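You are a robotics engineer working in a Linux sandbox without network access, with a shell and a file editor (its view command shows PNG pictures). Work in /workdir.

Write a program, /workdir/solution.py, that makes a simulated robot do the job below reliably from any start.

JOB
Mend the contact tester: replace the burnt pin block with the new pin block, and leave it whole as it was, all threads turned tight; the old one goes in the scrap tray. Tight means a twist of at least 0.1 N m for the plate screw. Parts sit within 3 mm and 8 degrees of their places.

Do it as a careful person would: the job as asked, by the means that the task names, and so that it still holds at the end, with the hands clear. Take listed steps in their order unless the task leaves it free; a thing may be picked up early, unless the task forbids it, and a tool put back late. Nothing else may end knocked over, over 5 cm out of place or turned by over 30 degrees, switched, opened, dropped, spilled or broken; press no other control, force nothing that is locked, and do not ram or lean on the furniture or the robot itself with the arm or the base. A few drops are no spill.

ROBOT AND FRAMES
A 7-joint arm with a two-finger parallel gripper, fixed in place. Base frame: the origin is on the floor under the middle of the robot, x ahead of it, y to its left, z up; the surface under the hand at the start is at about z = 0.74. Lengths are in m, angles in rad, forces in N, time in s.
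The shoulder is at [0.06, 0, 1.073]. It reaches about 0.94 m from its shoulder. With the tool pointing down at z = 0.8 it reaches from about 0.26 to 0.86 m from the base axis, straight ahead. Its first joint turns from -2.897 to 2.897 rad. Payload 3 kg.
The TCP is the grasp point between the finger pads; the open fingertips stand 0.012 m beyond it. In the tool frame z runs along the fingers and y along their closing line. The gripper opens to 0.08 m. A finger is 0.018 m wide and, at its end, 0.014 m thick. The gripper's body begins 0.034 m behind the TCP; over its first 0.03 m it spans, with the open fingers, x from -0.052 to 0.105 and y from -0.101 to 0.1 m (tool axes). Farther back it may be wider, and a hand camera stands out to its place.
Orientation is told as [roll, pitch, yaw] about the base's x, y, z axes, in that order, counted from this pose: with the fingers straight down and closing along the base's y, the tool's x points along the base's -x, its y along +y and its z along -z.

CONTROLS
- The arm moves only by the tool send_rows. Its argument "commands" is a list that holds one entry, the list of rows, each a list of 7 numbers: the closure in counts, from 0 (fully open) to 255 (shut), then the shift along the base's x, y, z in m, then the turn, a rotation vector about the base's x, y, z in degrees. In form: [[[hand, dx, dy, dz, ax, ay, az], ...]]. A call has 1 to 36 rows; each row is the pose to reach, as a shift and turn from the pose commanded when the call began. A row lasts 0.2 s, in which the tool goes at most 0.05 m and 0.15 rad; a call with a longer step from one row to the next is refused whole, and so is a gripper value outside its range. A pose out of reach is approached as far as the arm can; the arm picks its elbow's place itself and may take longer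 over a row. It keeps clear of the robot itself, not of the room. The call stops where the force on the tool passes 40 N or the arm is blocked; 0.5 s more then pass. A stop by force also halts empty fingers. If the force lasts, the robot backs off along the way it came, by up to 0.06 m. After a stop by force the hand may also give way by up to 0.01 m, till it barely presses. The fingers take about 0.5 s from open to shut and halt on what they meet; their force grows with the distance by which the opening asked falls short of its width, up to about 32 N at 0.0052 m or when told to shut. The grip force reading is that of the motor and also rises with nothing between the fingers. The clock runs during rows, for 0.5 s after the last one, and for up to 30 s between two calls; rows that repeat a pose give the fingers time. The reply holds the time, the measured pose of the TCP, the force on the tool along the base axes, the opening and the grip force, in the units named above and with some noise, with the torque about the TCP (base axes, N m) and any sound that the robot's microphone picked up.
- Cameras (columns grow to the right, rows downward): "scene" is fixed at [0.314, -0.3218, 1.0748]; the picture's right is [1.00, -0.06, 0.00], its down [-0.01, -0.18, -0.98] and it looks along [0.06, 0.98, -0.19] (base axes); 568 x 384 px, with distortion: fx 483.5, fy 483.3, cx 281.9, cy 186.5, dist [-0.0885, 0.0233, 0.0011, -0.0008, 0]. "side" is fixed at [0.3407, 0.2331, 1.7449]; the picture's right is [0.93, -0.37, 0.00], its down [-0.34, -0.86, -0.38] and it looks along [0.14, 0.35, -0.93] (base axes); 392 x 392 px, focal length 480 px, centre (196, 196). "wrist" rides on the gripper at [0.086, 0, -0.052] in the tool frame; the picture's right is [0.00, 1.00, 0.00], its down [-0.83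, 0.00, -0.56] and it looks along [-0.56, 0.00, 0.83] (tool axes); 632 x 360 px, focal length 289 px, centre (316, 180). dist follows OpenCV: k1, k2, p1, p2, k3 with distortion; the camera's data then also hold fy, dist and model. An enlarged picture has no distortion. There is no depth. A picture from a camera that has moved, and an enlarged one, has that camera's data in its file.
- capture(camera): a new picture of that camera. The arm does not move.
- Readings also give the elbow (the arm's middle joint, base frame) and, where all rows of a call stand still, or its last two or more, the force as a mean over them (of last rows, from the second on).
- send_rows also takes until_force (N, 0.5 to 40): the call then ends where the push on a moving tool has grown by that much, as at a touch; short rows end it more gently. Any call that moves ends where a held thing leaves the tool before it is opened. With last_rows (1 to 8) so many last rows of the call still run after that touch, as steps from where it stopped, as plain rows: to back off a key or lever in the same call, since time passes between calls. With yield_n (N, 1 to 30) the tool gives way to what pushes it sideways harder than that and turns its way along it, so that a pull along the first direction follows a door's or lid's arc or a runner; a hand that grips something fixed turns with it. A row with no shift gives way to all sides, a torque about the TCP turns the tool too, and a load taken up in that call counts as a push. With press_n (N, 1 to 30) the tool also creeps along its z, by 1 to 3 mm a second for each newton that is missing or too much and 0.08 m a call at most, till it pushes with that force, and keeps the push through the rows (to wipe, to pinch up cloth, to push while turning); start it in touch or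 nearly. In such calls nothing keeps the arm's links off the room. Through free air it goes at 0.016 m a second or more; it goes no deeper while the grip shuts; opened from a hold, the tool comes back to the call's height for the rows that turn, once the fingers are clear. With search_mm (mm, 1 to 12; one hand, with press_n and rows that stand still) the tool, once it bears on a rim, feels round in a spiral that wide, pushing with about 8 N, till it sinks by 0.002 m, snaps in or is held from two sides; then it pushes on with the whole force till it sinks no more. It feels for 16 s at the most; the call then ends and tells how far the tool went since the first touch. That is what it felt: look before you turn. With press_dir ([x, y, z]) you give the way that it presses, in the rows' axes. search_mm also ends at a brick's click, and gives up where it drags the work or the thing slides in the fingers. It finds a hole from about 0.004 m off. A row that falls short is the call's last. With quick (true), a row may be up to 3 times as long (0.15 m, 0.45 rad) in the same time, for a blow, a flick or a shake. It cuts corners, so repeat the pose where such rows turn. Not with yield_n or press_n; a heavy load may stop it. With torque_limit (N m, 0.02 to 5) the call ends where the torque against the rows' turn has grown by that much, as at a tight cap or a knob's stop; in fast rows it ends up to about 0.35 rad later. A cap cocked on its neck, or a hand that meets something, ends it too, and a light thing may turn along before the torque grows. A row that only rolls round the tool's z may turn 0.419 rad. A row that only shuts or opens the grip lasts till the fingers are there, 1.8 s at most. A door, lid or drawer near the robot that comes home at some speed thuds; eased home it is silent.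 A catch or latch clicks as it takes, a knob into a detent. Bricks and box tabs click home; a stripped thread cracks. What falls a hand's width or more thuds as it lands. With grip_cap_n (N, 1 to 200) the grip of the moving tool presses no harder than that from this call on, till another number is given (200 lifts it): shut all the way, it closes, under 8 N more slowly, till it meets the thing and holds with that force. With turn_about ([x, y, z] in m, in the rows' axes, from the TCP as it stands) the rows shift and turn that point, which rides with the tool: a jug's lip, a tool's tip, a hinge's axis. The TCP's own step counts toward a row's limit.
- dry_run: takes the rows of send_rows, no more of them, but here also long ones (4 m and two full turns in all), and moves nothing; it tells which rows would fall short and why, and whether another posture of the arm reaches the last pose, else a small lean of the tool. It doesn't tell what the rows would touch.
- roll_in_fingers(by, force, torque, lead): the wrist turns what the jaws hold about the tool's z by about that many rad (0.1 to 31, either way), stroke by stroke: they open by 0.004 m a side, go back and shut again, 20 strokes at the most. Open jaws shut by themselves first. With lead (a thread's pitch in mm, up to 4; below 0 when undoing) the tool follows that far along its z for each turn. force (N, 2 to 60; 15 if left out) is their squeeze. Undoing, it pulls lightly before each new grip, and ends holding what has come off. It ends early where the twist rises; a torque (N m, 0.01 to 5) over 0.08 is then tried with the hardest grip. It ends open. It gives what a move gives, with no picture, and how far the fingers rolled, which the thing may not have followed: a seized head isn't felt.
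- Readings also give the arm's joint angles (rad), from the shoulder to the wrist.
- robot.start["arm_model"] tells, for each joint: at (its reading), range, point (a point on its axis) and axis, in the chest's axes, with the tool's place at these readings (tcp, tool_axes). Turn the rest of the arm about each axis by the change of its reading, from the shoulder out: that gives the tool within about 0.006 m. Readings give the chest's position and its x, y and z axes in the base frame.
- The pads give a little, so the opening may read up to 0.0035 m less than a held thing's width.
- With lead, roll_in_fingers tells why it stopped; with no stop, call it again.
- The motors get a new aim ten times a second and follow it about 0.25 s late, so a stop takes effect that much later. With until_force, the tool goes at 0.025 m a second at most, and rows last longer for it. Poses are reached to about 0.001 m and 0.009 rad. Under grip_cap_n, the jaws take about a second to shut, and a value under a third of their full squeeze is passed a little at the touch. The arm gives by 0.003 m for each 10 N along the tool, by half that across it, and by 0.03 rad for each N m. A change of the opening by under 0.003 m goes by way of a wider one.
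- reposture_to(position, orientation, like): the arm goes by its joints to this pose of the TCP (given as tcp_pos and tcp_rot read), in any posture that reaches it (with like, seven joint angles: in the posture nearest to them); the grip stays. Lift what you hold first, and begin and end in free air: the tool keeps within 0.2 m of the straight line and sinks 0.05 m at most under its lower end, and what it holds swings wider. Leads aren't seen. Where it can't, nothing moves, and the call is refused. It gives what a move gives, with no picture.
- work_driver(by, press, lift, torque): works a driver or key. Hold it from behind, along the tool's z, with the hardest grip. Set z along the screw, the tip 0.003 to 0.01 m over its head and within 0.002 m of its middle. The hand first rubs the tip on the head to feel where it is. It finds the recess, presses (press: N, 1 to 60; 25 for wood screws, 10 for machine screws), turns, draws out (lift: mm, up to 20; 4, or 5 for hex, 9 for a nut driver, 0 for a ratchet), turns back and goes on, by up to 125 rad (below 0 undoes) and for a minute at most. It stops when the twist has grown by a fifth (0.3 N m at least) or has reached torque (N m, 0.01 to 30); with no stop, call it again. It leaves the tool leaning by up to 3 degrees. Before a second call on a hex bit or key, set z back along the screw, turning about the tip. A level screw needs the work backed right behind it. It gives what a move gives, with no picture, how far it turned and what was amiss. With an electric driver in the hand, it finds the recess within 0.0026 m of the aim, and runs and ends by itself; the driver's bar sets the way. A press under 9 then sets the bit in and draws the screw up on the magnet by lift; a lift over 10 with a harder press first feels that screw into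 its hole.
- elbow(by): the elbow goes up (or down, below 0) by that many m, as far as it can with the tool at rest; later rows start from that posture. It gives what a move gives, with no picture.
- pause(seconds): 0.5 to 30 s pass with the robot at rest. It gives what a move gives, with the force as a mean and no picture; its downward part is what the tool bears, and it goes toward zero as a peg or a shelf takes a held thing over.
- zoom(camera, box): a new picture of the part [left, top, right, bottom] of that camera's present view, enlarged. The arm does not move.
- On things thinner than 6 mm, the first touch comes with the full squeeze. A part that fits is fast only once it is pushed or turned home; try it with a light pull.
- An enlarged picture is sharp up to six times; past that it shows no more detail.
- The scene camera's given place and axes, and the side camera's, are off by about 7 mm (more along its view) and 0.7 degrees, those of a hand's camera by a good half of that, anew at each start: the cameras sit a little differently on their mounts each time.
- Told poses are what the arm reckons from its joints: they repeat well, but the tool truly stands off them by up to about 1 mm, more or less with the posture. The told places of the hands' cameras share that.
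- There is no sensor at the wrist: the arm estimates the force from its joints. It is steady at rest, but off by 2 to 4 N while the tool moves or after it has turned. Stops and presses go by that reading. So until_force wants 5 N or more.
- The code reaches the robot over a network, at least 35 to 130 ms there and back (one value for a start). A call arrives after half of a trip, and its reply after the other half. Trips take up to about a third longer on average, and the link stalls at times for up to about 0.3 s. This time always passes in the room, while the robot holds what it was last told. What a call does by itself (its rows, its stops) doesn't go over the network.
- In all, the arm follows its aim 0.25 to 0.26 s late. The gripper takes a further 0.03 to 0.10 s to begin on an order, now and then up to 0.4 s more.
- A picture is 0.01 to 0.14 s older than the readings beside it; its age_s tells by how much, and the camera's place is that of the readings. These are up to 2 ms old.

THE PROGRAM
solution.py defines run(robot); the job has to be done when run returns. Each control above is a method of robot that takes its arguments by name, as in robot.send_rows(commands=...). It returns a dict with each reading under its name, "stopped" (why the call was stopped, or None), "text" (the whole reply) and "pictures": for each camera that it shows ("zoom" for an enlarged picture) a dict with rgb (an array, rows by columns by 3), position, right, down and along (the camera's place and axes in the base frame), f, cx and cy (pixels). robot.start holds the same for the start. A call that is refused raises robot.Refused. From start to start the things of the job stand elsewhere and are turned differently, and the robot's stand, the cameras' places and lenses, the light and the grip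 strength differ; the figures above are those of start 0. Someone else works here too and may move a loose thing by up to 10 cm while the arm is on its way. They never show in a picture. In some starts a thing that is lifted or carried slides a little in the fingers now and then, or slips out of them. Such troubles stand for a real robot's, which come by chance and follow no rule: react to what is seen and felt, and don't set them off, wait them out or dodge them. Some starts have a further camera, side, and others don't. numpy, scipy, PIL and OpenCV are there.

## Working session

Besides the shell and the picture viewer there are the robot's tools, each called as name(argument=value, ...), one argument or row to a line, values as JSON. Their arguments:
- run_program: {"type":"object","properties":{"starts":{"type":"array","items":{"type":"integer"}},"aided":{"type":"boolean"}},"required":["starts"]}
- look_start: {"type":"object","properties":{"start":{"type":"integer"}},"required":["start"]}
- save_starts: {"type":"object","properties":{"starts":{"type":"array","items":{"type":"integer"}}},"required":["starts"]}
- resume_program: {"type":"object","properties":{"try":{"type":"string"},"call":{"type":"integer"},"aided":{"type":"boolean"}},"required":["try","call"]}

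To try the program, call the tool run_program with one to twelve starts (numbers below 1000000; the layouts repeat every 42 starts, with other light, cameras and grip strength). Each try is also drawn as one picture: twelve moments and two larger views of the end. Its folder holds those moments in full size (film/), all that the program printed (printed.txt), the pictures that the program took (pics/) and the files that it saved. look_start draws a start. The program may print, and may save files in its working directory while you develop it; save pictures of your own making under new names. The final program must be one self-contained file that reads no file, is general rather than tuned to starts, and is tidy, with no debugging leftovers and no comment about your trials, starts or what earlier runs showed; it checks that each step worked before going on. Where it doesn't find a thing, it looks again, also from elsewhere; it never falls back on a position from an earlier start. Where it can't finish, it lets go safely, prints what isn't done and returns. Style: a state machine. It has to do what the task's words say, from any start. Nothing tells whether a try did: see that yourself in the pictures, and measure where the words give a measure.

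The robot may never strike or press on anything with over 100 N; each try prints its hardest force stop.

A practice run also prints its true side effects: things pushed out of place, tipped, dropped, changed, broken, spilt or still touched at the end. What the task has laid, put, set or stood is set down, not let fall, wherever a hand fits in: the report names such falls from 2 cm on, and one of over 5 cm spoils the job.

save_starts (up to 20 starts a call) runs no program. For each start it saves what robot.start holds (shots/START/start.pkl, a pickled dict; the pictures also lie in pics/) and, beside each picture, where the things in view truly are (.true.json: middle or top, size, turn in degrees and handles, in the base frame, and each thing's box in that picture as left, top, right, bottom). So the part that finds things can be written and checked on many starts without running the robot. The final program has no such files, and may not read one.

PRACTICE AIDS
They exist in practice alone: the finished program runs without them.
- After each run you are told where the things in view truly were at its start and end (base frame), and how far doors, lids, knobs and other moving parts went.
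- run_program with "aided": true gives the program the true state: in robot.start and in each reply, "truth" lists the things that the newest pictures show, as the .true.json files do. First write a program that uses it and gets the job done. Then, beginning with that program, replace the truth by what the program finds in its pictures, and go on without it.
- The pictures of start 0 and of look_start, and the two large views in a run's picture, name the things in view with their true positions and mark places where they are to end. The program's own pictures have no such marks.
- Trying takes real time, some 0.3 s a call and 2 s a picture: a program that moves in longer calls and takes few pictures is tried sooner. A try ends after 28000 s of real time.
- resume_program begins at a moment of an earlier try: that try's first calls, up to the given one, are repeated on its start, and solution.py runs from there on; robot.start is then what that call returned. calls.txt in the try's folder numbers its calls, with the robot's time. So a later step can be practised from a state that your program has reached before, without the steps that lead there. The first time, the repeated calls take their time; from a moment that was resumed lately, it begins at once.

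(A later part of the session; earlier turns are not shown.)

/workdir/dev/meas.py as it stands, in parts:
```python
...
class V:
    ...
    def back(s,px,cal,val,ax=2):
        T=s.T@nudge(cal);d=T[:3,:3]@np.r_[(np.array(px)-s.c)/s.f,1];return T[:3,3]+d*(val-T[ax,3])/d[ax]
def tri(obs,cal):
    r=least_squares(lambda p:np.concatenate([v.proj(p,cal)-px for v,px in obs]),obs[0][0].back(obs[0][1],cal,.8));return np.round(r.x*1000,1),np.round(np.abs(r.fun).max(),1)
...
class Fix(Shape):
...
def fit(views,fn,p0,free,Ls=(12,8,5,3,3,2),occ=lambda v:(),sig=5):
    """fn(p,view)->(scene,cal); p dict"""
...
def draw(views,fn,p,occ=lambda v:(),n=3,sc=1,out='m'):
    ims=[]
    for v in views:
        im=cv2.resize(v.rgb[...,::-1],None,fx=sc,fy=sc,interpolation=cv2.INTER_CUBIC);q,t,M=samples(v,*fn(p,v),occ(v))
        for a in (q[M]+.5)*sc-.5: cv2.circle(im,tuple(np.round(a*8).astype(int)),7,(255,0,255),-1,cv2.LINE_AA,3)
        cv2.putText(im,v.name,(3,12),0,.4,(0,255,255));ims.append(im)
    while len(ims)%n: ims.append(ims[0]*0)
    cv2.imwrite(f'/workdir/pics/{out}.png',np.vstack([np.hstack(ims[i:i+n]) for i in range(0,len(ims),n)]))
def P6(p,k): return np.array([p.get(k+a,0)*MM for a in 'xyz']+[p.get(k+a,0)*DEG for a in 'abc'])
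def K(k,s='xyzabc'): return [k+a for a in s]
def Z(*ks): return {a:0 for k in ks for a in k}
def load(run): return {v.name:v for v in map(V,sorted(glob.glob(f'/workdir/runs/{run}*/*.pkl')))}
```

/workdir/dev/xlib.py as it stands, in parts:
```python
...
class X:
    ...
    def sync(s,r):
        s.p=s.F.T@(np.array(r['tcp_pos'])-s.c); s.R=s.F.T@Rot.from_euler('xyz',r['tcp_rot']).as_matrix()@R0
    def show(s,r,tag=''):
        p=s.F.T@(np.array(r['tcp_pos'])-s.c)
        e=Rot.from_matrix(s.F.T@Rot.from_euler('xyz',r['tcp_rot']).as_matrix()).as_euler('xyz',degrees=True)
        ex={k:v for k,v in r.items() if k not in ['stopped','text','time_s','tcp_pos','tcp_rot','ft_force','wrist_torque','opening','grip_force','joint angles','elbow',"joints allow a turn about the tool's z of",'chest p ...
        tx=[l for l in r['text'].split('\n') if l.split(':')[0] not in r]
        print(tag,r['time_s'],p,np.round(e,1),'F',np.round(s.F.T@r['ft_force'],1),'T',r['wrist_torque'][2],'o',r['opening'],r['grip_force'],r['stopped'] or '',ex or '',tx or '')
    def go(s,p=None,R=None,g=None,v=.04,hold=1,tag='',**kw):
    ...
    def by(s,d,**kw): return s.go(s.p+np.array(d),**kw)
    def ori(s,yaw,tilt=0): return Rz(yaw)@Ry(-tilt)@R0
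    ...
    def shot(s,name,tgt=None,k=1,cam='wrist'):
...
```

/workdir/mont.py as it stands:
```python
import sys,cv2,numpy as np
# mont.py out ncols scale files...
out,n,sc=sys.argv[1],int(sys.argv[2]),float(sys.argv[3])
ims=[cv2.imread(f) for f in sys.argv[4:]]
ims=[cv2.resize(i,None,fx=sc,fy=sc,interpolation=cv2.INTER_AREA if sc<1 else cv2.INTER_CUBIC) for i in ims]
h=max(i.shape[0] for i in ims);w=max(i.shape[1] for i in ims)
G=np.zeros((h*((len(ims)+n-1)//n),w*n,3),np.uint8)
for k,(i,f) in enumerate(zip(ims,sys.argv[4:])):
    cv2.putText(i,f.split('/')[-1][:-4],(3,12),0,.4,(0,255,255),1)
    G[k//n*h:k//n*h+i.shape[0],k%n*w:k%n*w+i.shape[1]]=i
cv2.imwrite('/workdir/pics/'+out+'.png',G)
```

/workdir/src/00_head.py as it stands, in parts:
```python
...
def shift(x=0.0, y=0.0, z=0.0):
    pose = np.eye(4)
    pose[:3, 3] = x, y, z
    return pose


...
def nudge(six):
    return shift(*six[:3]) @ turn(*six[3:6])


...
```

run_program(
  starts=[37],
  aided=true,
)

```text
start 37: the program ran to its end; ended at 109 s after 26 calls; force stops 0; side effects: tr rack power is still touched; picture: runs/005_start37/film.png
truly, at the start (base frame, m): new pin block middle [0.346, 0.375, 0.758], turned -100.0 degrees; keeper plate middle [0.514, 0.436, 0.8], turned -45.0 degrees; brass spacer middle [0.463, 0.487, 0.811], turned -45.0 degrees; nest plate middle [0.514, 0.436, 0.831], turned -45.0 degrees; plate screw middle [0.463, 0.487, 0.822], turned -45.0 degrees; plate screw middle [0.565, 0.385, 0.822], turned -45.0 degrees; burnt pin block middle [0.531, 0.42, 0.798], turned -45.0 degrees; scrap tray top [0.613, 0.252, 0.744], turned -49.0 degrees; electric cross screwdriver middle [0.706, 0.342, 0.899], turned -45.0 degrees; scrap tray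 middle [0.613, 0.252, 0.752], turned -49.0 degrees; way bar (green end pushed in: it drives in; red: o middle [0.703, 0.339, 0.848], slid to 0.005 (shut -0.005, open 0.005); electric cross screwdriver shaft middle [0.707, 0.342, 0.795], turned to 0.0 degrees (shut 0.0, open 360.0); cross screwdriver middle [0.768, 0.282, 0.841], turned -45.0 degrees; leaflet middle [0.586, 0.611, 0.873], turned -48.0 degrees
truly, at the end (base frame, m): new pin block middle [0.346, 0.375, 0.758], turned -100.0 degrees; keeper plate middle [0.514, 0.436, 0.8], turned -45.0 degrees; brass spacer middle [0.463, 0.487, 0.811], turned -45.0 degrees; nest plate middle [0.514, 0.436, 0.831], turned -45.0 degrees; plate screw middle [0.463, 0.487, 0.822], turned -45.0 degrees; plate screw middle [0.565, 0.385, 0.828], turned -60.0 degrees; burnt pin block middle [0.531, 0.42, 0.798], turned -45.0 degrees; scrap tray top [0.613, 0.252, 0.744], turned -49.0 degrees; electric cross screwdriver middle [0.566, 0.388, 1.019], turned -45.0 degrees; way bar (green end pushed in: it drives in; red: o middle [0.569, 0.39, 0.968], slid to -0.005 (shut -0.005, open 0.005); electric cross screwdriver shaft middle [0.565, 0.386, 0.915], turned to 10784.8 degrees (shut 0.0, open 360.0); cross screwdriver middle [0.768, 0.282, 0.841], turned -45.0 degrees; leaflet middle [0.586, 0.611, 0.873], turned -48.0 degrees; scrap tray middle [0.613, 0.252, 0.752], turned -49.0 degrees; screw stand middle [0.397, 0.595, 0.749], turned -45.0 degrees
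truly, parts that move: way bar (green end pushed in: it drives in; red: o slides from -5 (shut) to 5 (open) mm: 5 at the start, -5 to 5 on the way, -5 at the end; electric cross screwdriver shaft turns from 0 (shut) to 360 (open) degrees: 0 at the start, 0 to 10784.8 on the way, 10784.8 at the end
 3.2 [ 0.2026 -0.0598  0.9995] [  0.1 -55.1  90. ] F [-1.5  1.9  1.8] T 0.0 o 0.0 22.1   
 5.0 [ 0.2027 -0.0001  0.8479] [  0.3 -55.1  89.8] F [-3.  -0.   0.8] T -0.04 o 0.0 21.6   
 5.9 [0.2022 0.0175 0.8483] [  0.3 -55.1  89.8] F [-2.5 -0.9  1.4] T -0.13 o 0.0 22.0   
push 8.6 [0.2024 0.0349 0.8479] [  0.2 -55.1  89.8] F [ 1.5  0.6 -0.6] T 0.04 o 0.0 22.3  {'heard': 'click'} 
 9.9 [ 0.2019 -0.0197  0.8601] [  0.2 -55.2  89.8] F [ 0.2  2.3 -0.6] T 0.04 o 0.0 22.0   
    way bar (green end p [0.2027 0.0762 0.848 ] {'now': -0.005}
    electric cross screw [0.2027 0.072  0.899 ] {'yaw': -45.0, 'tilt': 1}
    electric cross screw [0.2027 0.0706 0.795 ] {'now': 0.0}
 12.3 [ 0.2029 -0.0503  0.9998] [-0.2 -0.2 89.9] F [-0.4  1.9 -2. ] T -0.19 o 0.08 0.0   
 13.7 [0.2026 0.0688 0.9997] [-0.2 -0.2 89.9] F [-0.4  1.8 -1.8] T -0.14 o 0.08 0.0   
 14.9 [0.2024 0.0685 0.9436] [-0.1 -0.2 89.9] F [ 0.9  2.8 -0.8] T -0.12 o 0.08 0.0   
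 16.5 [0.2023 0.0685 0.9436] [-0.1 -0.2 89.9] F [ 0.9  2.8 -0.7] T -0.07 o 0.0418 28.3  {'mean force': [2.55, 1.35, -0.64]} 
 19.0 [0.2022 0.0687 1.1093] [-0.1 -0.1 89.9] F [ 0.6  2.8 -4.1] T -0.17 o 0.0418 27.7   
 20.8 [ 0.0717 -0.0001  1.1093] [-0.1 -0.1 89.9] F [ 0.8  2.3 -4.5] T -0.11 o 0.0418 28.1   
 21.9 [ 0.0717 -0.0001  1.0349] [-0.1 -0.1 89.9] F [ 1.6  1.8 -3.9] T -0.08 o 0.0418 28.3   
time_s: 106.4 it comes no further out
undo 106.4 [ 0.0713 -0.0021  1.0336] [-0.2 -0.5 89.8] F [-0.4  1.9 -5. ] T -0.08 o 0.0418 27.9 it comes no further out {'turned': 0.0} 
    plate screw [-0.0717 -0.0001  0.822 ] {'yaw': -45.0, 'tilt': 0}
    plate screw [ 0.0725 -0.0001  0.828 ] {'yaw': -60.0, 'tilt': 0}
    electric cross screw [0.0718 0.002  0.989 ] {'yaw': -45.0, 'tilt': 1}
    electric cross screw [0.0718 0.0006 0.885 ] {'now': 10784.8}
    cross screwdriver [0.2889 0.0706 0.841 ] {'yaw': -45.0, 'tilt': 1}
    screw stand [-0.1947  0.0296  0.749 ] {'yaw': -45.0, 'tilt': 0}
 108.2 [ 0.0715 -0.0019  1.064 ] [-0.2 -0.5 89.8] F [ 1.1  2.7 -3.6] T -0.28 o 0.0418 27.4   
    plate screw [-0.0717 -0.0001  0.822 ] {'yaw': -45.0, 'tilt': 0}
    plate screw [ 0.0725 -0.0001  0.828 ] {'yaw': -60.0, 'tilt': 0}
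    electric cross screw [0.0711 0.0027 1.019 ] {'yaw': -45.0, 'tilt': 1}
    electric cross screw [0.0718 0.0006 0.915 ] {'now': 10784.8}
    cross screwdriver [0.2889 0.0706 0.841 ] {'yaw': -45.0, 'tilt': 1}
    screw stand [-0.1947  0.0296  0.749 ] {'yaw': -45.0, 'tilt': 0}
```

```bash
cd /workdir/runs/005_start37; python3 /workdir/mont.py m 3 .8 p0.png p1.png h0.png h0w.png h1.png h2.png h3.png h3s.png
```

```text
(no output)
```

View /workdir/pics/m.png

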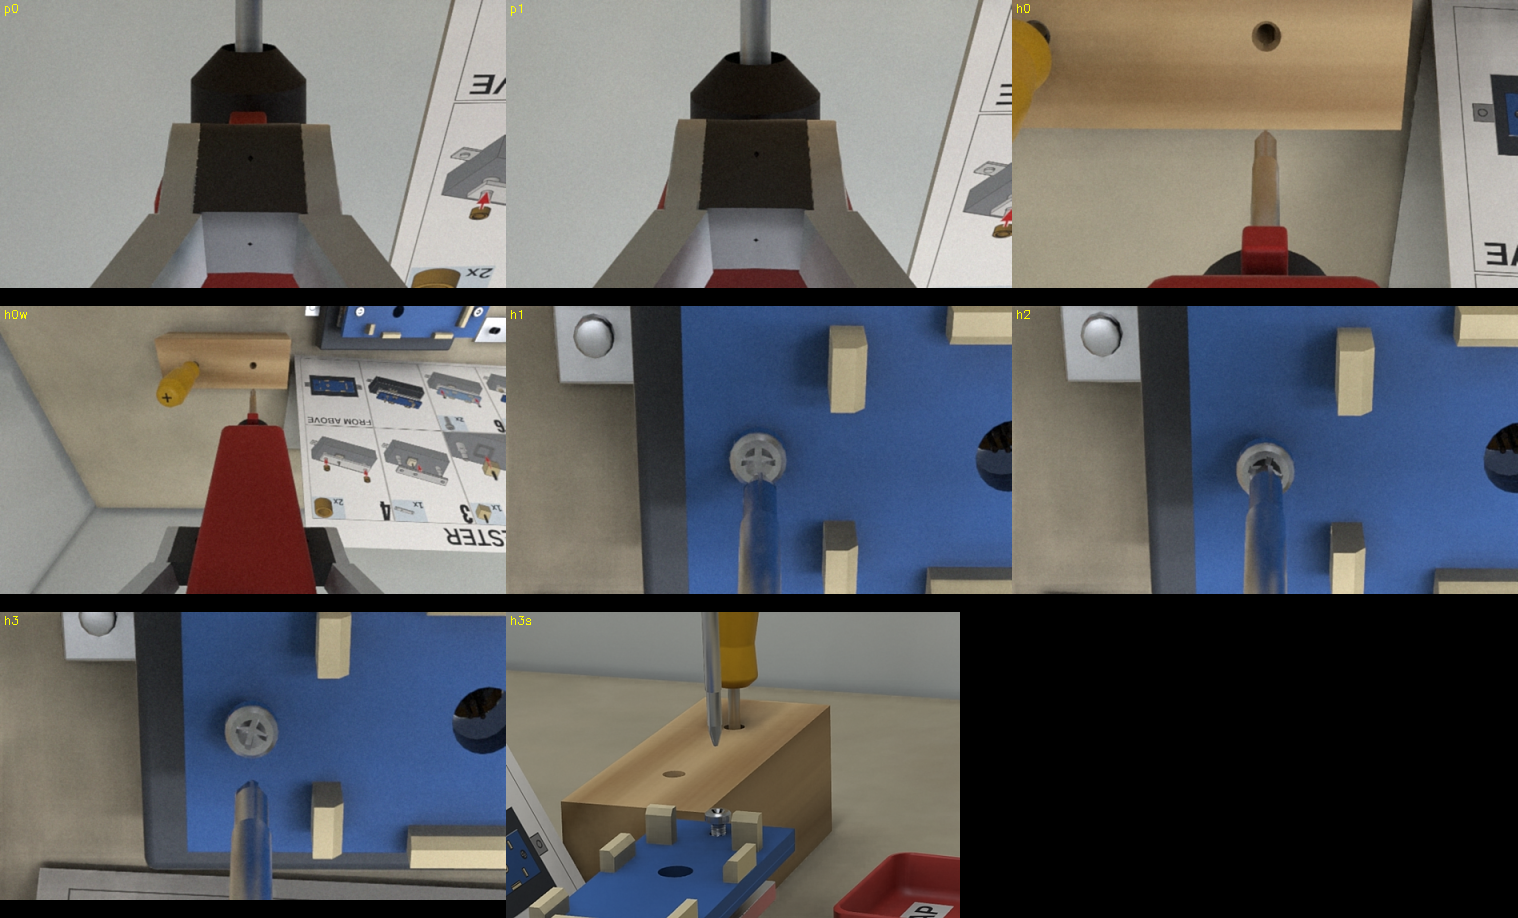

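```bash
cd /workdir; tail -3 runs/005_start37/calls.txt; cat >> dev/xlib.py <<'E'
def tr(x,*names):
    r=x.rb.capture(camera='wrist')
    for t in r.get('truth') or []:
        if any(n in t['name'] for n in names) and 'centre' in t: print('   ',t['name'][:20],x.F.T@(np.array(t['centre'])-x.c),{k:t[k] for k in('yaw','tilt','now') if k in t})
E
cat dev/xlib.py - > solution.py <<'E'
def run(robot):
    x=X(robot,(0.5138,0.4364),-45,g=255)
    x.go((-.072,0,1.064),x.ori(90)); x.go((-.072,0,.832+.198+.005))
    r=robot.work_driver(by=-100,press=10,lift=0);x.show(r,'undo');x.sync(r)
    x.shot('h2',(-.072,0,.832),6)
    x.by((0,0,.03),v=.002); x.shot('h3',x.p-[0,0,.2],6);tr(x,'plate screw')
    x.go((.2025,.07,1.08)); x.go(R=x.ori(180));x.go(R=x.ori(270));x.go((.2025,.07,1.013));x.shot('h4',x.p-[0,0,.2],6)
    x.go((.2025,.07,.943),until_force=8,v=.005,hold=0);x.go(g=0,hold=3);x.by((0,0,.07));tr(x,'electric')
    x.go(R=x.ori(180));x.go((0,0,1.01),x.ori(90));x.go(R=x.ori(0));x.go((0,0,.88));x.shot('n0')
    x.go((0,0,.824),until_force=8,v=.005,hold=0);x.go(g=255,hold=3);x.shot('n1')
    x.by((0,0,.03),until_force=10,v=.003,hold=0);x.shot('n2');tr(x,'plate');x.shot('n2s',x.p,5,'scene')
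E
```

```text
24 108.4 s capture
25 108.4 s zoom
26 108.5 s capture
```

resume_program(
  try="005_start37",
  call=26,
  aided=true,
)

```text
start 37: the program ran to its end; ended at 181 s after 29 calls; force stops 0; side effects: tr nest is still touched; picture: runs/006_start37/film.png
truly, at the start (base frame, m): new pin block middle [0.346, 0.375, 0.758], turned -100.0 degrees; keeper plate middle [0.514, 0.436, 0.8], turned -45.0 degrees; brass spacer middle [0.463, 0.487, 0.811], turned -45.0 degrees; nest plate middle [0.514, 0.436, 0.831], turned -45.0 degrees; plate screw middle [0.463, 0.487, 0.822], turned -45.0 degrees; plate screw middle [0.565, 0.385, 0.822], turned -45.0 degrees; burnt pin block middle [0.531, 0.42, 0.798], turned -45.0 degrees; scrap tray top [0.613, 0.252, 0.744], turned -49.0 degrees; electric cross screwdriver middle [0.706, 0.342, 0.899], turned -45.0 degrees; scrap tray middle [0.613, 0.252, 0.752], turned -49.0 degrees; way bar (green end pushed in: it drives in; red: o middle [0.703, 0.339, 0.848], slid to 0.005 (shut -0.005, open 0.005); electric cross screwdriver shaft middle [0.707, 0.342, 0.795], turned to 0.0 degrees (shut 0.0, open 360.0); cross screwdriver middle [0.768, 0.282, 0.841], turned -45.0 degrees; leaflet middle [0.586, 0.611, 0.873], turned -48.0 degrees
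truly, at the end (base frame, m): new pin block middle [0.346, 0.375, 0.758], turned -100.0 degrees; keeper plate middle [0.514, 0.436, 0.8], turned -45.0 degrees; brass spacer middle [0.463, 0.487, 0.811], turned -45.0 degrees; brass spacer middle [0.565, 0.385, 0.811], turned -45.0 degrees; nest plate middle [0.514, 0.436, 0.861], turned -45.0 degrees; plate screw middle [0.463, 0.487, 0.852], turned 133.0 degrees; plate screw middle [0.565, 0.385, 0.852], turned -60.0 degrees; burnt pin block middle [0.531, 0.42, 0.798], turned -45.0 degrees; scrap tray top [0.613, 0.252, 0.744], turned -49.0 degrees; leaflet middle [0.586, 0.611, 0.873], turned -48.0 degrees; electric cross screwdriver middle [0.705, 0.341, 0.899], turned 135.0 degrees; screw stand middle [0.397, 0.595, 0.749], turned -45.0 degrees; scrap tray middle [0.613, 0.252, 0.752], turned -49.0 degrees; cross screwdriver middle [0.768, 0.282, 0.841], turned -45.0 degrees
truly, parts that move: way bar (green end pushed in: it drives in; red: o slides from -5 (shut) to 5 (open) mm: 5 at the start, -5 to 5 on the way, -5 at the end; electric cross screwdriver shaft turns from 0 (shut) to 360 (open) degrees: 0 at the start, 0 to 14217.9 on the way, 14217.9 at the end
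 110.3 [-0.072  -0.0003  1.0635] [ 0.   0.1 90.1] F [ 1.2  1.6 -5.6] T 0.12 o 0.0418 28.3   
 111.2 [-0.072   0.0001  1.0346] [ 0.   0.1 90.1] F [ 1.5  1.8 -4. ] T -0.09 o 0.0418 28.0   
undo 138.4 [-0.0723 -0.0002  1.0335] [-0.2  0.  90.1] F [ 2.8  1.8 -3.7] T 0.07 o 0.0418 28.3 it comes no further out {'turned': 0.0} 
 142.5 [-0.0722  0.0004  1.0635] [-0.2  0.  90. ] F [ 1.9  3.  -5.2] T -0.27 o 0.0418 28.2   
    plate screw [-0.0717 -0.0001  0.828 ] {'yaw': 133.0, 'tilt': 0}
    plate screw [ 0.0725 -0.0001  0.828 ] {'yaw': -60.0, 'tilt': 0}
 145.8 [0.2017 0.0702 1.0808] [-0.2  0.  90. ] F [ 1.3  1.6 -5.2] T -0.12 o 0.0418 28.0   
 149.9 [0.2024 0.0698 1.0797] [   0.     0.  -179.9] F [-0.4  3.8 -5.8] T -0.11 o 0.0418 27.9   
 153.3 [0.2027 0.0703 1.0805] [ -0.1   0.  -90.4] F [ 0.1  4.6 -2.8] T -0.15 o 0.0418 27.7   
 154.5 [0.2029 0.0695 1.013 ] [ -0.1   0.1 -89.9] F [-0.4  4.  -5.1] T 0.0 o 0.0418 27.9   
 157.9 [0.203  0.0708 0.944 ] [ -0.1  -0.2 -89.9] F [1.3 1.6 0.7] T 0.05 o 0.0418 27.8   
 159.5 [0.2029 0.0697 0.943 ] [ -0.1  -0.2 -89.9] F [ 0.6 -0.1  1.3] T 0.06 o 0.08 0.1  {'mean force': [0.98, -0.24, 1.39]} 
 160.7 [0.2022 0.0698 1.0135] [ -0.1  -0.1 -89.9] F [0.5 1.2 1.3] T 0.0 o 0.08 0.1   
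    electric cross screw [0.2027 0.0677 0.899 ] {'yaw': 135.0, 'tilt': 1}
    electric cross screw [0.2019 0.0699 0.795 ] {'now': 14217.9}
 164.2 [0.2025 0.0701 1.0137] [  -0.2   -0.1 -179.9] F [1.1 0.1 0.4] T -0.02 o 0.08 0.0   
 167.6 [0.0003 0.0003 1.0104] [-0.2  0.2 89.9] F [ 1.7 -2.7  0.7] T -0.02 o 0.08 0.1   
 170.9 [-0.0002  0.0005  1.0105] [ 0.1 -0.3  0. ] F [ 3.4 -4.2  0. ] T -0.1 o 0.08 0.1   
 172.5 [-0.0001 -0.0004  0.8801] [ 0.1 -0.3  0.1] F [ 1.3 -4.5  1.4] T 0.0 o 0.08 0.1   
 175.6 [-0.0001 -0.      0.8239] [ 0.1 -0.3  0.1] F [ 0.3  0.4 -0.9] T -0.07 o 0.08 0.0   
 177.4 [0.0001 0.0001 0.8241] [0.  0.  0.1] F [ 0.1  0.2 -0.8] T 0.0 o 0.0578 28.0  {'mean force': [0.17, 0.13, -0.85]} 
 180.2 [-0.0001 -0.0001  0.8544] [0.  0.1 0.1] F [ 0.1  0.3 -1.7] T -0.18 o 0.0578 27.4   
    keeper plate [ 0.0004 -0.0001  0.8   ] {'yaw': -45.0, 'tilt': 0}
    nest plate [ 0.0004 -0.0001  0.861 ] {'yaw': -45.0, 'tilt': 0}
    plate screw [-0.0717 -0.0001  0.852 ] {'yaw': 133.0, 'tilt': 0}
```

```bash
cd /workdir; tail -1 runs/006_start37/calls.txt
cat dev/xlib.py - > solution.py <<'E'
def run(robot):
    x=X(robot,(0.5140,0.4361),-45,g=255)
    O=lambda w:255*(1-w/.08)
    x.go((0,0,.87),x.ori(0));x.go((.08,-.25,.87));x.go((.08,-.25,.77));x.go((.08,-.25,.7455),until_force=6,v=.002,hold=0,tag='set');x.shot('a0');tr(x,'plate')
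    x.go(g=0,hold=3);x.by((0,0,.08));x.shot('a1');tr(x,'plate')
    x.go((0,-.1,.9),x.ori(90));x.go((0,0,.89));x.shot('a2',(0,0,.81),1.3)
    for i,u in enumerate((.072,-.072)):
        x.go((u,0,.85),g=O(.04));x.shot(f'sp{i}a',(u,0,.812),4)
        x.go((u,0,.8175),until_force=6,v=.005,hold=0);x.go(g=255,hold=3);x.shot(f'sp{i}b',(u,0,.812),4)
        x.by((0,0,.025),until_force=10,v=.005,hold=0);x.shot(f'sp{i}c',(u,0,.825),3)
        x.go((u,0,.87));x.go((-.2,-.1-.06*i,.87));x.go((-.2,-.1-.06*i,.77));x.go((-.2,-.1-.06*i,.753),until_force=6,v=.002,hold=0,tag='set')
        x.go(g=O(.04),hold=3);x.by((0,0,.04));x.shot(f'sp{i}d',(-.2,-.1-.06*i,.75),4);x.by((0,0,.08));x.go((-.072,0,.87))
    x.go((0,0,.89),g=O(.06));x.shot('k0',(0,0,.81),1.3);x.go(R=x.ori(0));x.shot('k1')
    x.go((-.02,0,.85));x.go((-.02,0,.806),until_force=6,v=.005,hold=0);x.go(g=255,hold=3);x.shot('k2')
    x.by((0,0,.03),until_force=10,v=.003,hold=0);x.shot('k3');x.shot('k3s',x.p,5,'scene');tr(x,'keeper')
    x.by((0,0,.02));x.go((.04,-.15,.856));x.go((.04,-.15,.77));x.go((.04,-.15,.7495),until_force=6,v=.002,hold=0,tag='set');x.go(g=O(.06),hold=3);x.by((0,0,.12));x.shot('k4')
    x.go((0,0,.89));x.shot('e0');x.go(R=x.ori(90));x.shot('e1',(0,0,.8),1.3)
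    x.go((.0235,0,.85),g=O(.044));x.shot('e2',(.0235,0,.79),3)
    x.go((.0235,0,.80),until_force=6,v=.005,hold=0);x.go(g=255,hold=3);x.shot('e3',(.0235,0,.79),3)
    x.by((0,0,.03),until_force=10,v=.003,hold=0);x.shot('e4',(.0235,0,.8),2.5)
    x.by((0,0,.03));x.go((.2,-.06,.86));x.shot('e5',(.2,-.06,.78),1.5);x.go((.2,-.06,.79));x.go((.2,-.06,.76),until_force=6,v=.002,hold=0,tag='set');x.go(g=O(.04),hold=3);x.by((0,0,.1));x.shot('e6',(.2,-.06,.76),2)
    x.go((.0235,0,.86));x.shot('e7',(.0235,0,.78),3);x.shot('e8',(0.072,0,.8),4);x.go(R=x.ori(30));x.shot('e9',(.0235,0,.78),3);tr(x,'burnt','spacer')
E
```

```text
55 180.6 s zoom
```

resume_program(
  try="006_start37",
  call=55,
  aided=true,
)

```text
start 37: the program ran to its end; ended at 288 s after 90 calls; force stops 1, the hardest at 40 N; side effects: none; picture: runs/007_start37/film.png
truly, at the start (base frame, m): new pin block middle [0.346, 0.375, 0.758], turned -100.0 degrees; keeper plate middle [0.514, 0.436, 0.8], turned -45.0 degrees; brass spacer middle [0.463, 0.487, 0.811], turned -45.0 degrees; nest plate middle [0.514, 0.436, 0.831], turned -45.0 degrees; plate screw middle [0.463, 0.487, 0.822], turned -45.0 degrees; plate screw middle [0.565, 0.385, 0.822], turned -45.0 degrees; burnt pin block middle [0.531, 0.42, 0.798], turned -45.0 degrees; scrap tray top [0.613, 0.252, 0.744], turned -49.0 degrees; electric cross screwdriver middle [0.706, 0.342, 0.899], turned -45.0 degrees; scrap tray middle [0.613, 0.252, 0.752], turned -49.0 degrees; way bar (green end pushed in: it drives in; red: o middle [0.703, 0.339, 0.848], slid to 0.005 (shut -0.005, open 0.005); electric cross screwdriver shaft middle [0.707, 0.342, 0.795], turned to 0.0 degrees (shut 0.0, open 360.0); cross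 screwdriver middle [0.768, 0.282, 0.841], turned -45.0 degrees; leaflet middle [0.586, 0.611, 0.873], turned -48.0 degrees
truly, at the end (base frame, m): new pin block middle [0.346, 0.375, 0.758], turned -100.0 degrees; keeper plate middle [0.451, 0.289, 0.744], turned -45.0 degrees; brass spacer middle [0.259, 0.464, 0.747], turned -45.0 degrees; brass spacer middle [0.302, 0.507, 0.747], turned -45.0 degrees; nest plate middle [0.395, 0.202, 0.752], turned -45.0 degrees; plate screw middle [0.343, 0.253, 0.75], turned 134.0 degrees; plate screw middle [0.445, 0.151, 0.75], turned -60.0 degrees; burnt pin block middle [0.614, 0.251, 0.762], turned -45.0 degrees; scrap tray top [0.613, 0.252, 0.744], turned -49.0 degrees; leaflet middle [0.586, 0.611, 0.873], turned -48.0 degrees; electric cross screwdriver middle [0.705, 0.341, 0.899], turned 135.0 degrees; electric cross screwdriver shaft middle [0.706, 0.343, 0.795], turned to 14217.9 degrees (shut 0.0, open 360.0); scrap tray middle [0.613, 0.252, 0.752], turned -49.0 degrees; screw stand middle [0.397, 0.595, 0.749], turned -45.0 degrees; cross screwdriver middle [0.768, 0.282, 0.841], turned -45.0 degrees
truly, parts that move: way bar (green end pushed in: it drives in; red: o slides from -5 (shut) to 5 (open) mm: 5 at the start, -5 to 5 on the way, -5 at the end; electric cross screwdriver shaft turns from 0 (shut) to 360 (open) degrees: 0 at the start, 0 to 14217.9 on the way, 14217.9 at the end
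'} 
 265.4 [0.0238 0.0001 0.8499] [-0.1  0.  90.1] F [ 0.8  3.5 -0.8] T 0.03 o 0.0437 0.0  {'stops so far': '1, the hardest at 40 N'} 
 268.4 [0.0221 0.0011 0.8018] [-0.3  0.  90.1] F [-3.  -1.5  2.7] T -0.23 o 0.0432 0.0 stopped in row 10: the force on the tool changed by as much as was asked; the commanded pose now lies on the row's line, as far along as the tool got {'stops so far': '1, the hardest at 40 N', 'stopped in row 10': "the force on the tool changed by as much as was asked; the commanded pose now lies on the row's line, as far along as the tool got"} 
 270.0 [0.0235 0.0001 0.8015] [ 0.   0.1 90.1] F [-0.6 -0.5  0.7] T -0.01 o 0.0232 27.9  {'mean force': [-1.33, 0.46, 1.19], 'stops so far': '1, the hardest at 40 N'} 
 272.9 [0.0233 0.0004 0.8321] [-0.   0.2 90.1] F [-0.4 -0.1 -0.7] T -0.11 o 0.0232 27.1  {'stops so far': '1, the hardest at 40 N'} 
 274.0 [0.0232 0.     0.862 ] [ 0.   0.1 90.1] F [1.4 0.1 0.5] T -0.04 o 0.0232 27.9  {'stops so far': '1, the hardest at 40 N'} 
 275.7 [ 0.2018 -0.0612  0.86  ] [-0.3 -0.1 89.8] F [ 0.5 -0.9 -0.4] T -0.19 o 0.0232 28.1  {'stops so far': '1, the hardest at 40 N'} 
 277.0 [ 0.2011 -0.0612  0.79  ] [-0.2 -0.1 89.8] F [-0.5 -1.3 -0.3] T 0.04 o 0.0232 27.4  {'stops so far': '1, the hardest at 40 N'} 
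set 280.6 [ 0.2017 -0.0607  0.7656] [-0.2 -0.1 89.8] F [-0.6  2.   0.8] T -0.03 o 0.0232 27.8 stopped in row 15: the force on the tool changed by as much as was asked; the commanded pose now lies on the row's line, as far along as the tool got {'stops so far': '1, the hardest at 40 N', 'stopped in row 15': "the force on the tool changed by as much as was asked; the commanded pose now lies on the row's line, as far along as the tool got"} 
 282.0 [ 0.2017 -0.0607  0.7656] [-0.2 -0.1 89.8] F [-0.5  2.1  0.5] T -0.04 o 0.0402 0.0  {'mean force': [1.03, 1.78, 0.54], 'stops so far': '1, the hardest at 40 N'} 
 283.4 [ 0.2012 -0.0612  0.8651] [-0.2 -0.1 89.8] F [ 0.5  1.8 -0.5] T -0.11 o 0.0402 0.1  {'stops so far': '1, the hardest at 40 N'} 
 285.2 [ 0.0228 -0.0007  0.8597] [-0.3 -0.1 89.8] F [ 0.9  1.1 -0.7] T -0.13 o 0.0402 0.0  {'stops so far': '1, the hardest at 40 N'} 
 288.0 [ 0.0231 -0.0008  0.8597] [ 0.1  0.1 30.1] F [ 0.6  0.1 -0.1] T -0.13 o 0.0402 0.0  {'stops so far': '1, the hardest at 40 N'} 
    brass spacer [-0.2    -0.1606  0.747 ] {'yaw': -45.0, 'tilt': 0}
    brass spacer [-0.2    -0.0998  0.747 ] {'yaw': -45.0, 'tilt': 0}
    burnt pin block [ 0.2016 -0.0602  0.762 ] {'yaw': -45.0, 'tilt': 0}
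```

```bash
cd /workdir/runs/007_start37; head -32 printed.txt | cut -c1-130; python3 /workdir/mont.py m 3 .8 a0.png a2.png sp0a.png sp0c.png sp0d.png k0.png k1.png k3.png k4.png e1.png e4.png e6.png e7.png e8.png e9.png
```

```text
 181.6 [-0.0001 -0.0005  0.8696] [0.  0.  0.1] F [ 0.4  1.3 -1.5] T -0.04 o 0.0578 28.0   
 183.9 [ 0.0796 -0.2505  0.8695] [0.  0.1 0.1] F [-0.6 -0.6 -0.8] T 0.0 o 0.0578 28.0   
 185.3 [ 0.0803 -0.2502  0.7702] [0.  0.1 0. ] F [ 0.3 -0.3 -1.5] T -0.05 o 0.0578 28.1   
set 188.1 [ 0.0798 -0.2501  0.7524] [0.  0.1 0.1] F [ 0.1  0.1 -0.9] T 0.05 o 0.0578 28.3 stopped in row 11: the force on the tool
    keeper plate [ 0.0001 -0.0001  0.8   ] {'yaw': -45.0, 'tilt': 0}
    nest plate [ 0.0807 -0.2504  0.759 ] {'yaw': -45.0, 'tilt': 0}
    plate screw [ 0.0078 -0.2511  0.75  ] {'yaw': 133.0, 'tilt': 0}
    plate screw [ 0.1521 -0.2511  0.75  ] {'yaw': -60.0, 'tilt': 0}
 189.8 [ 0.0798 -0.2501  0.7524] [0.  0.1 0.1] F [0.1 0.  0.4] T 0.03 o 0.0798 0.1  {'mean force': [0.01, 0.04, 0.16], 'stops so f
 191.0 [ 0.0798 -0.2498  0.8326] [0.  0.1 0. ] F [-1.9  0.6 -1.1] T -0.03 o 0.0798 0.1  {'stops so far': '1, the hardest at 40 N'}
    keeper plate [ 0.0001 -0.0001  0.8   ] {'yaw': -45.0, 'tilt': 0}
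    nest plate [ 0.0814 -0.2497  0.752 ] {'yaw': -45.0, 'tilt': 0}
    plate screw [ 0.0086 -0.2504  0.75  ] {'yaw': 134.0, 'tilt': 0}
    plate screw [ 0.1528 -0.2504  0.75  ] {'yaw': -60.0, 'tilt': 0}
 194.6 [-0.0001 -0.0998  0.8995] [-0.1  0.1 90. ] F [-0.6  0.8  0.8] T 0.03 o 0.0798 0.1  {'stops so far': '1, the hardest at 40 N
 196.0 [-0.0004  0.0003  0.8899] [-0.1  0.1 89.9] F [-1.   3.1 -0.8] T -0.1 o 0.0798 0.0  {'stops so far': '1, the hardest at 40 N
 197.5 [ 0.0722 -0.0001  0.8501] [-0.   0.1 89.9] F [-0.1  2.6 -0.3] T 0.09 o 0.0398 0.1  {'stops so far': '1, the hardest at 40 N
 199.6 [0.0721 0.0001 0.8173] [-0.1  0.  89.9] F [ 0.9 -0.4  0.4] T -0.02 o 0.0398 0.0  {'stops so far': '1, the hardest at 40 N'}
 201.1 [ 0.0721 -0.      0.8172] [-0.1  0.  89.9] F [ 0.9 -0.5  0.2] T -0.01 o 0.0199 28.0  {'mean force': [0.2, -1.03, 0.27], 'st
 203.1 [0.0721 0.0003 0.8425] [-0.1  0.  89.9] F [-0.9  0.1 -0.8] T -0.17 o 0.0199 27.9  {'stops so far': '1, the hardest at 40 N'
 204.2 [ 0.0721 -0.0002  0.87  ] [-0.1  0.  90. ] F [-0.8 -1.5  0.3] T -0.21 o 0.0199 27.4  {'stops so far': '1, the hardest at 40
 206.7 [-0.2    -0.1001  0.8702] [-0.1  0.  90. ] F [-0.7  2.1  0.1] T -0.14 o 0.0199 28.2  {'stops so far': '1, the hardest at 40
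 208.1 [-0.2003 -0.1005  0.7696] [-0.1  0.  89.9] F [-1.   1.8  0.4] T -0.05 o 0.0199 28.5  {'stops so far': '1, the hardest at 40
set 210.5 [-0.2003 -0.0994  0.7531] [-0.1  0.  90. ] F [ 0.1 -1.8  1.3] T 0.21 o 0.0199 27.8  {'stops so far': '1, the hardest at 
 212.1 [-0.1999 -0.0999  0.7529] [-0.1  0.  90. ] F [ 0.4 -1.9  0.8] T 0.15 o 0.0399 0.1  {'mean force': [-1.2, -1.58, 0.69], 'sto
 213.2 [-0.1996 -0.1003  0.7933] [-0.1  0.  90. ] F [ 1.2 -2.1 -1.1] T -0.04 o 0.0399 0.1  {'stops so far': '1, the hardest at 40 
 214.5 [-0.2    -0.1002  0.873 ] [-0.1  0.  90. ] F [-0.8 -1.1  0.4] T -0.04 o 0.0399 0.1  {'stops so far': '1, the hardest at 40 
 216.3 [-0.0719  0.0001  0.8698] [-0.1  0.  90. ] F [ 0.8 -1.5 -0.5] T 0.02 o 0.0399 0.1  {'stops so far': '1, the hardest at 40 N
 217.2 [-0.0719 -0.0001  0.8497] [-0.1  0.  89.9] F [ 0.2 -1.2 -1.4] T -0.01 o 0.0399 0.1  {'stops so far': '1, the hardest at 40 
 219.3 [-0.0721  0.0004  0.8175] [-0.1  0.  90. ] F [-0.9  0.6  1.8] T 0.05 o 0.0399 0.1  {'stops so far': '1, the hardest at 40 N
 220.9 [-0.0721  0.0004  0.8175] [-0.1  0.  90. ] F [-1.1  0.6  1.6] T 0.04 o 0.0199 28.2  {'mean force': [-0.34, 1.16, 1.71], 'st
 222.8 [-0.0718 -0.0001  0.8424] [-0.1  0.  90. ] F [ 1.  -1.1 -1. ] T -0.08 o 0.0199 27.7  {'stops so far': '1, the hardest at 40
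```

View /workdir/pics/m.png

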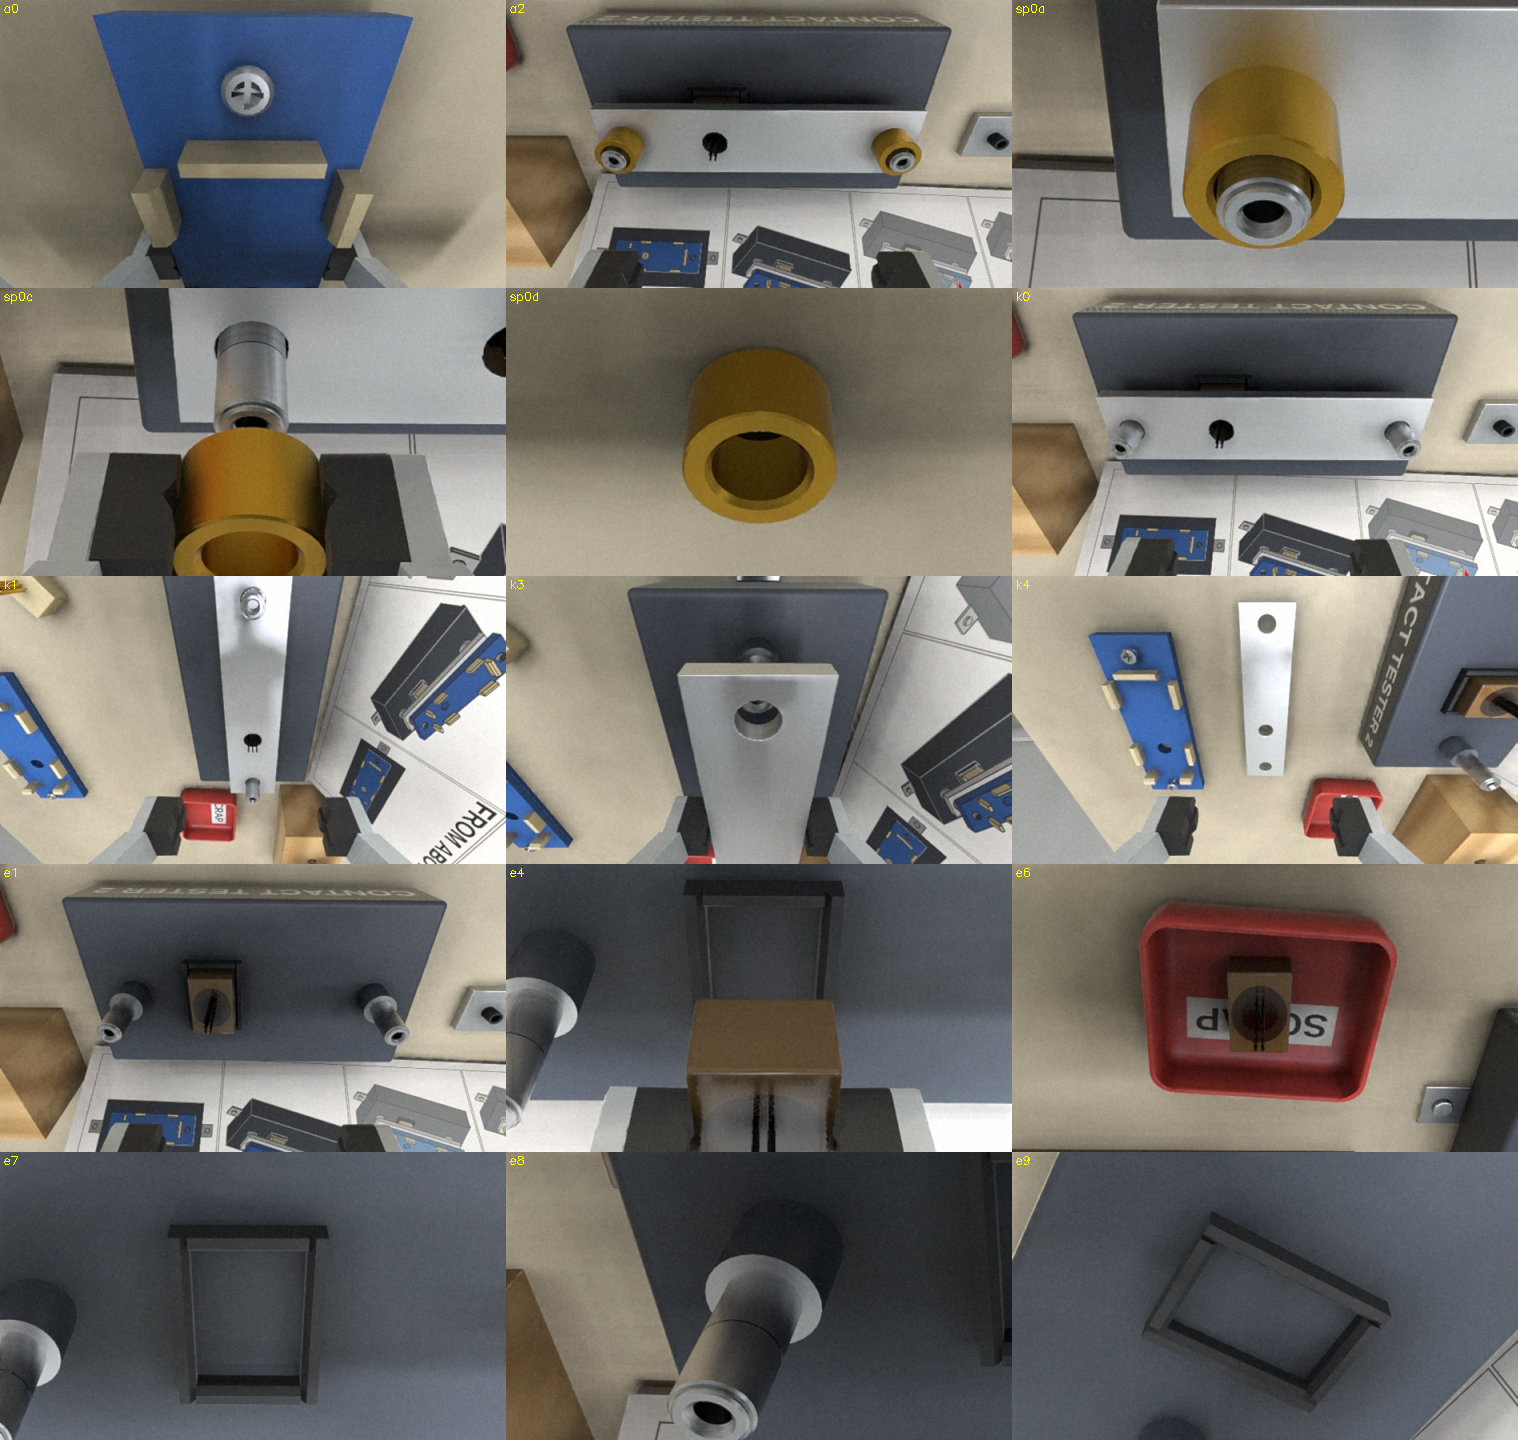

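```bash
cd /workdir/runs/007_start37; sed -n 4p printed.txt; grep -n "stopped" printed.txt | cut -c1-200; cd ../../dev; cat > m3.py <<'E'
from meas import *
W=load('007');p=pickle.load(open('p2.pkl','rb'))
p.update(Z(K('T'),K('Q'),K('R'),K('K'),K('Y')),bl=100,bw=55,pr=5.5,pR=9,ps=796,pt=821,tr=4.7,tz=822,ir=3.5,si=7,kh=6,km=7,ku=23.5,qx=23.5,qw=16.5,ql=22.5,qh=786,qi=12.5,qj=18.5,yl=45,yw=37.5,yh=25)
cal=P6(p,'C')
v=W['e8'];f=lambda a,b,r,c:((a-506*c)/.8,(b-288*r)/.8)
print('post top',tri([(W['e8'],f(713,1411,4,1)),(W['sp0a'],f(1264,216,0,2))],cal))
v=W['e7'];print([np.round(v.back(f(a,b,4,0),cal,z)*1000,1) for a,b,z in[(170,1225,.78),(326,1227,.78),(167,1238,.786),(328,1239,.786),(190,1251,.78),(307,1251,.78),(197,1376,.78),(302,1376,.78),(181,1402,.786)]])
def fn(p,v):
    T=nudge(P6(p,'T'));n=v.name
    bx=[(-p['bl'],p['bl'],-p['bw'],p['bw'],740,780,2)];rods=[];rings=[]
    for u in(-72,72):
        rods+=[(u,0,p['pR'],780,p['ps']),(u,0,p['pr'],p['ps'],p['pt'])];rings+=[(u,0,p['tr'],p['tz'],1),(u,0,p['ir'],p['tz'],1)]
        if n in('a2','sp0a'): rods+=[(u,0,10,804,818)];rings+=[(u,0,p['si'],818,1)]
    sc=[(Fix(bx,rods,rings),T)]
    kp=Fix([(-86,86,-20,20,0,8,.3)],[],[(72,0,p['kh'],8,1),(-72,0,p['kh'],8,1),(p['ku'],0,p['km'],8,1)])
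    if n in('a2','sp0a','k0','k1'): sc+=[(kp,T@shift(z=.796))]
    if n=='k4': sc=[(kp,shift(.06,-.15,.74)@nudge(P6(p,'K')))]
    if n=='k3': sc=[(kp,shift(0,0,.826)@nudge(P6(p,'R')))]
    if n=='sp0d': sc=[(Fix([],[(0,0,10,0,14)],[(0,0,p['si'],14,1),(0,0,p.get('sj',6),13,1)]),shift(-.2,-.1,.74)@nudge(P6(p,'Q')))]
    if n in('e7','e9'): sc+=[(Fix([(p['qx']-p['qw'],p['qx']+p['qw'],-p['ql'],p['ql'],780,p['qh'],0)]),T)]
    return sc,P6(p,'C')
p['sj']=6
p=fit([W[k] for k in 'a2 sp0a k0 k1 e1 e8 e7 e9'.split()],fn,p,K('T','xyzc')+'pr pR ps pt tr tz ir qx qw ql qh'.split(),Ls=(16,10,6,4,3))
p=fit([W[k] for k in 'k4 k3 k0 sp0d'.split()],fn,p,K('K','xyc')+K('R','xyzc')+K('Q','xy')+'kh km ku si sj'.split(),Ls=(12,8,5,3))
draw([W[k] for k in 'sp0a e8 e7 e9 k3 sp0d'.split()],fn,p)
v=W['e6'];print([np.round(v.back(f(a,b,3,2),cal,z)*1000,1) for a,b,z in[(1140,950,.765),(1145,950,.765),(1396,960,.765),(1160,922,.765),(1170,903,.74),(1370,916,.74),(1186,997,.744),(1335,1005,.744),(1327,1045,.744),(1188,1037,.744)]])
E
python3 m3.py
```

```text
set 188.1 [ 0.0798 -0.2501  0.7524] [0.  0.1 0.1] F [ 0.1  0.1 -0.9] T 0.05 o 0.0578 28.3 stopped in row 11: the force on the tool passed its limit at 40 N (the readings are from after the stop); the commanded pose is now the measured one {'stops so far': '1, the hardest at 40 N', 'stopped in row 11': 'the force on the tool passed its limit at 40 N (the readings are from after the stop); the commanded pose is now the measured one'} 
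4:set 188.1 [ 0.0798 -0.2501  0.7524] [0.  0.1 0.1] F [ 0.1  0.1 -0.9] T 0.05 o 0.0578 28.3 stopped in row 11: the force on the tool passed its limit at 40 N (the readings are from after the stop); th
51:set 255.8 [ 0.04   -0.1499  0.7523] [0. 0. 0.] F [ 0.6 -0.8  0.3] T 0.05 o 0.0398 28.5 stopped in row 11: the force on the tool changed by as much as was asked; the commanded pose now lies on the r
57: 268.4 [0.0221 0.0011 0.8018] [-0.3  0.  90.1] F [-3.  -1.5  2.7] T -0.23 o 0.0432 0.0 stopped in row 10: the force on the tool changed by as much as was asked; the commanded pose now lies on the r
63:set 280.6 [ 0.2017 -0.0607  0.7656] [-0.2 -0.1 89.8] F [-0.6  2.   0.8] T -0.03 o 0.0232 27.8 stopped in row 15: the force on the tool changed by as much as was asked; the commanded pose now lies o
post top (array([ 71.1,  -1.2, 821.7]), np.float64(4.2))
[array([ 39.6, -23. , 780. ]), array([  6.6, -22.8, 780. ]), array([ 39.6, -23.1, 786. ]), array([  6.7, -23.1, 786. ]), array([ 35.7, -16.8, 780. ]), array([ 10.3, -16.9, 780. ]), array([ 35.6,  18.3, 780. ]), array([  9.9,  18.1, 780. ]), array([ 39.1,  21.4, 786. ])]
n 2248 med 0.48 {'Tx': -0.6, 'Ty': -0.68, 'Tz': -0.11, 'Tc': 0.07, 'pr': 5.89, 'pR': 8.92, 'ps': 796.24, 'pt': 820.87, 'tr': 3.41, 'tz': 822.31, 'ir': 3.41, 'qx': 23.56, 'qw': 16.64, 'ql': 22.59, 'qh': 785.99}
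n 752 med 0.38 {'Kx': -1.23, 'Ky': 0.19, 'Kc': -0.03, 'Rx': -0.92, 'Ry': -0.06, 'Rz': 0.31, 'Rc': 0.14, 'Qx': -0.4, 'Qy': -0.66, 'kh': 6.63, 'km': 6.81, 'ku': 23.45, 'si': 7.17, 'sj': 6.0}
[array([242.5, -90. , 765. ]), array([240.8, -90. , 765. ]), array([153.6, -86.7, 765. ]), array([234.4, -99.8, 765. ]), array([235.3, -98.7, 740. ]), array([158.9, -94.1, 740. ]), array([232. , -60.9, 744. ]), array([169.4, -57.4, 744. ]), array([171. , -37.1, 744. ]), array([232.9, -41. , 744. ])]
```

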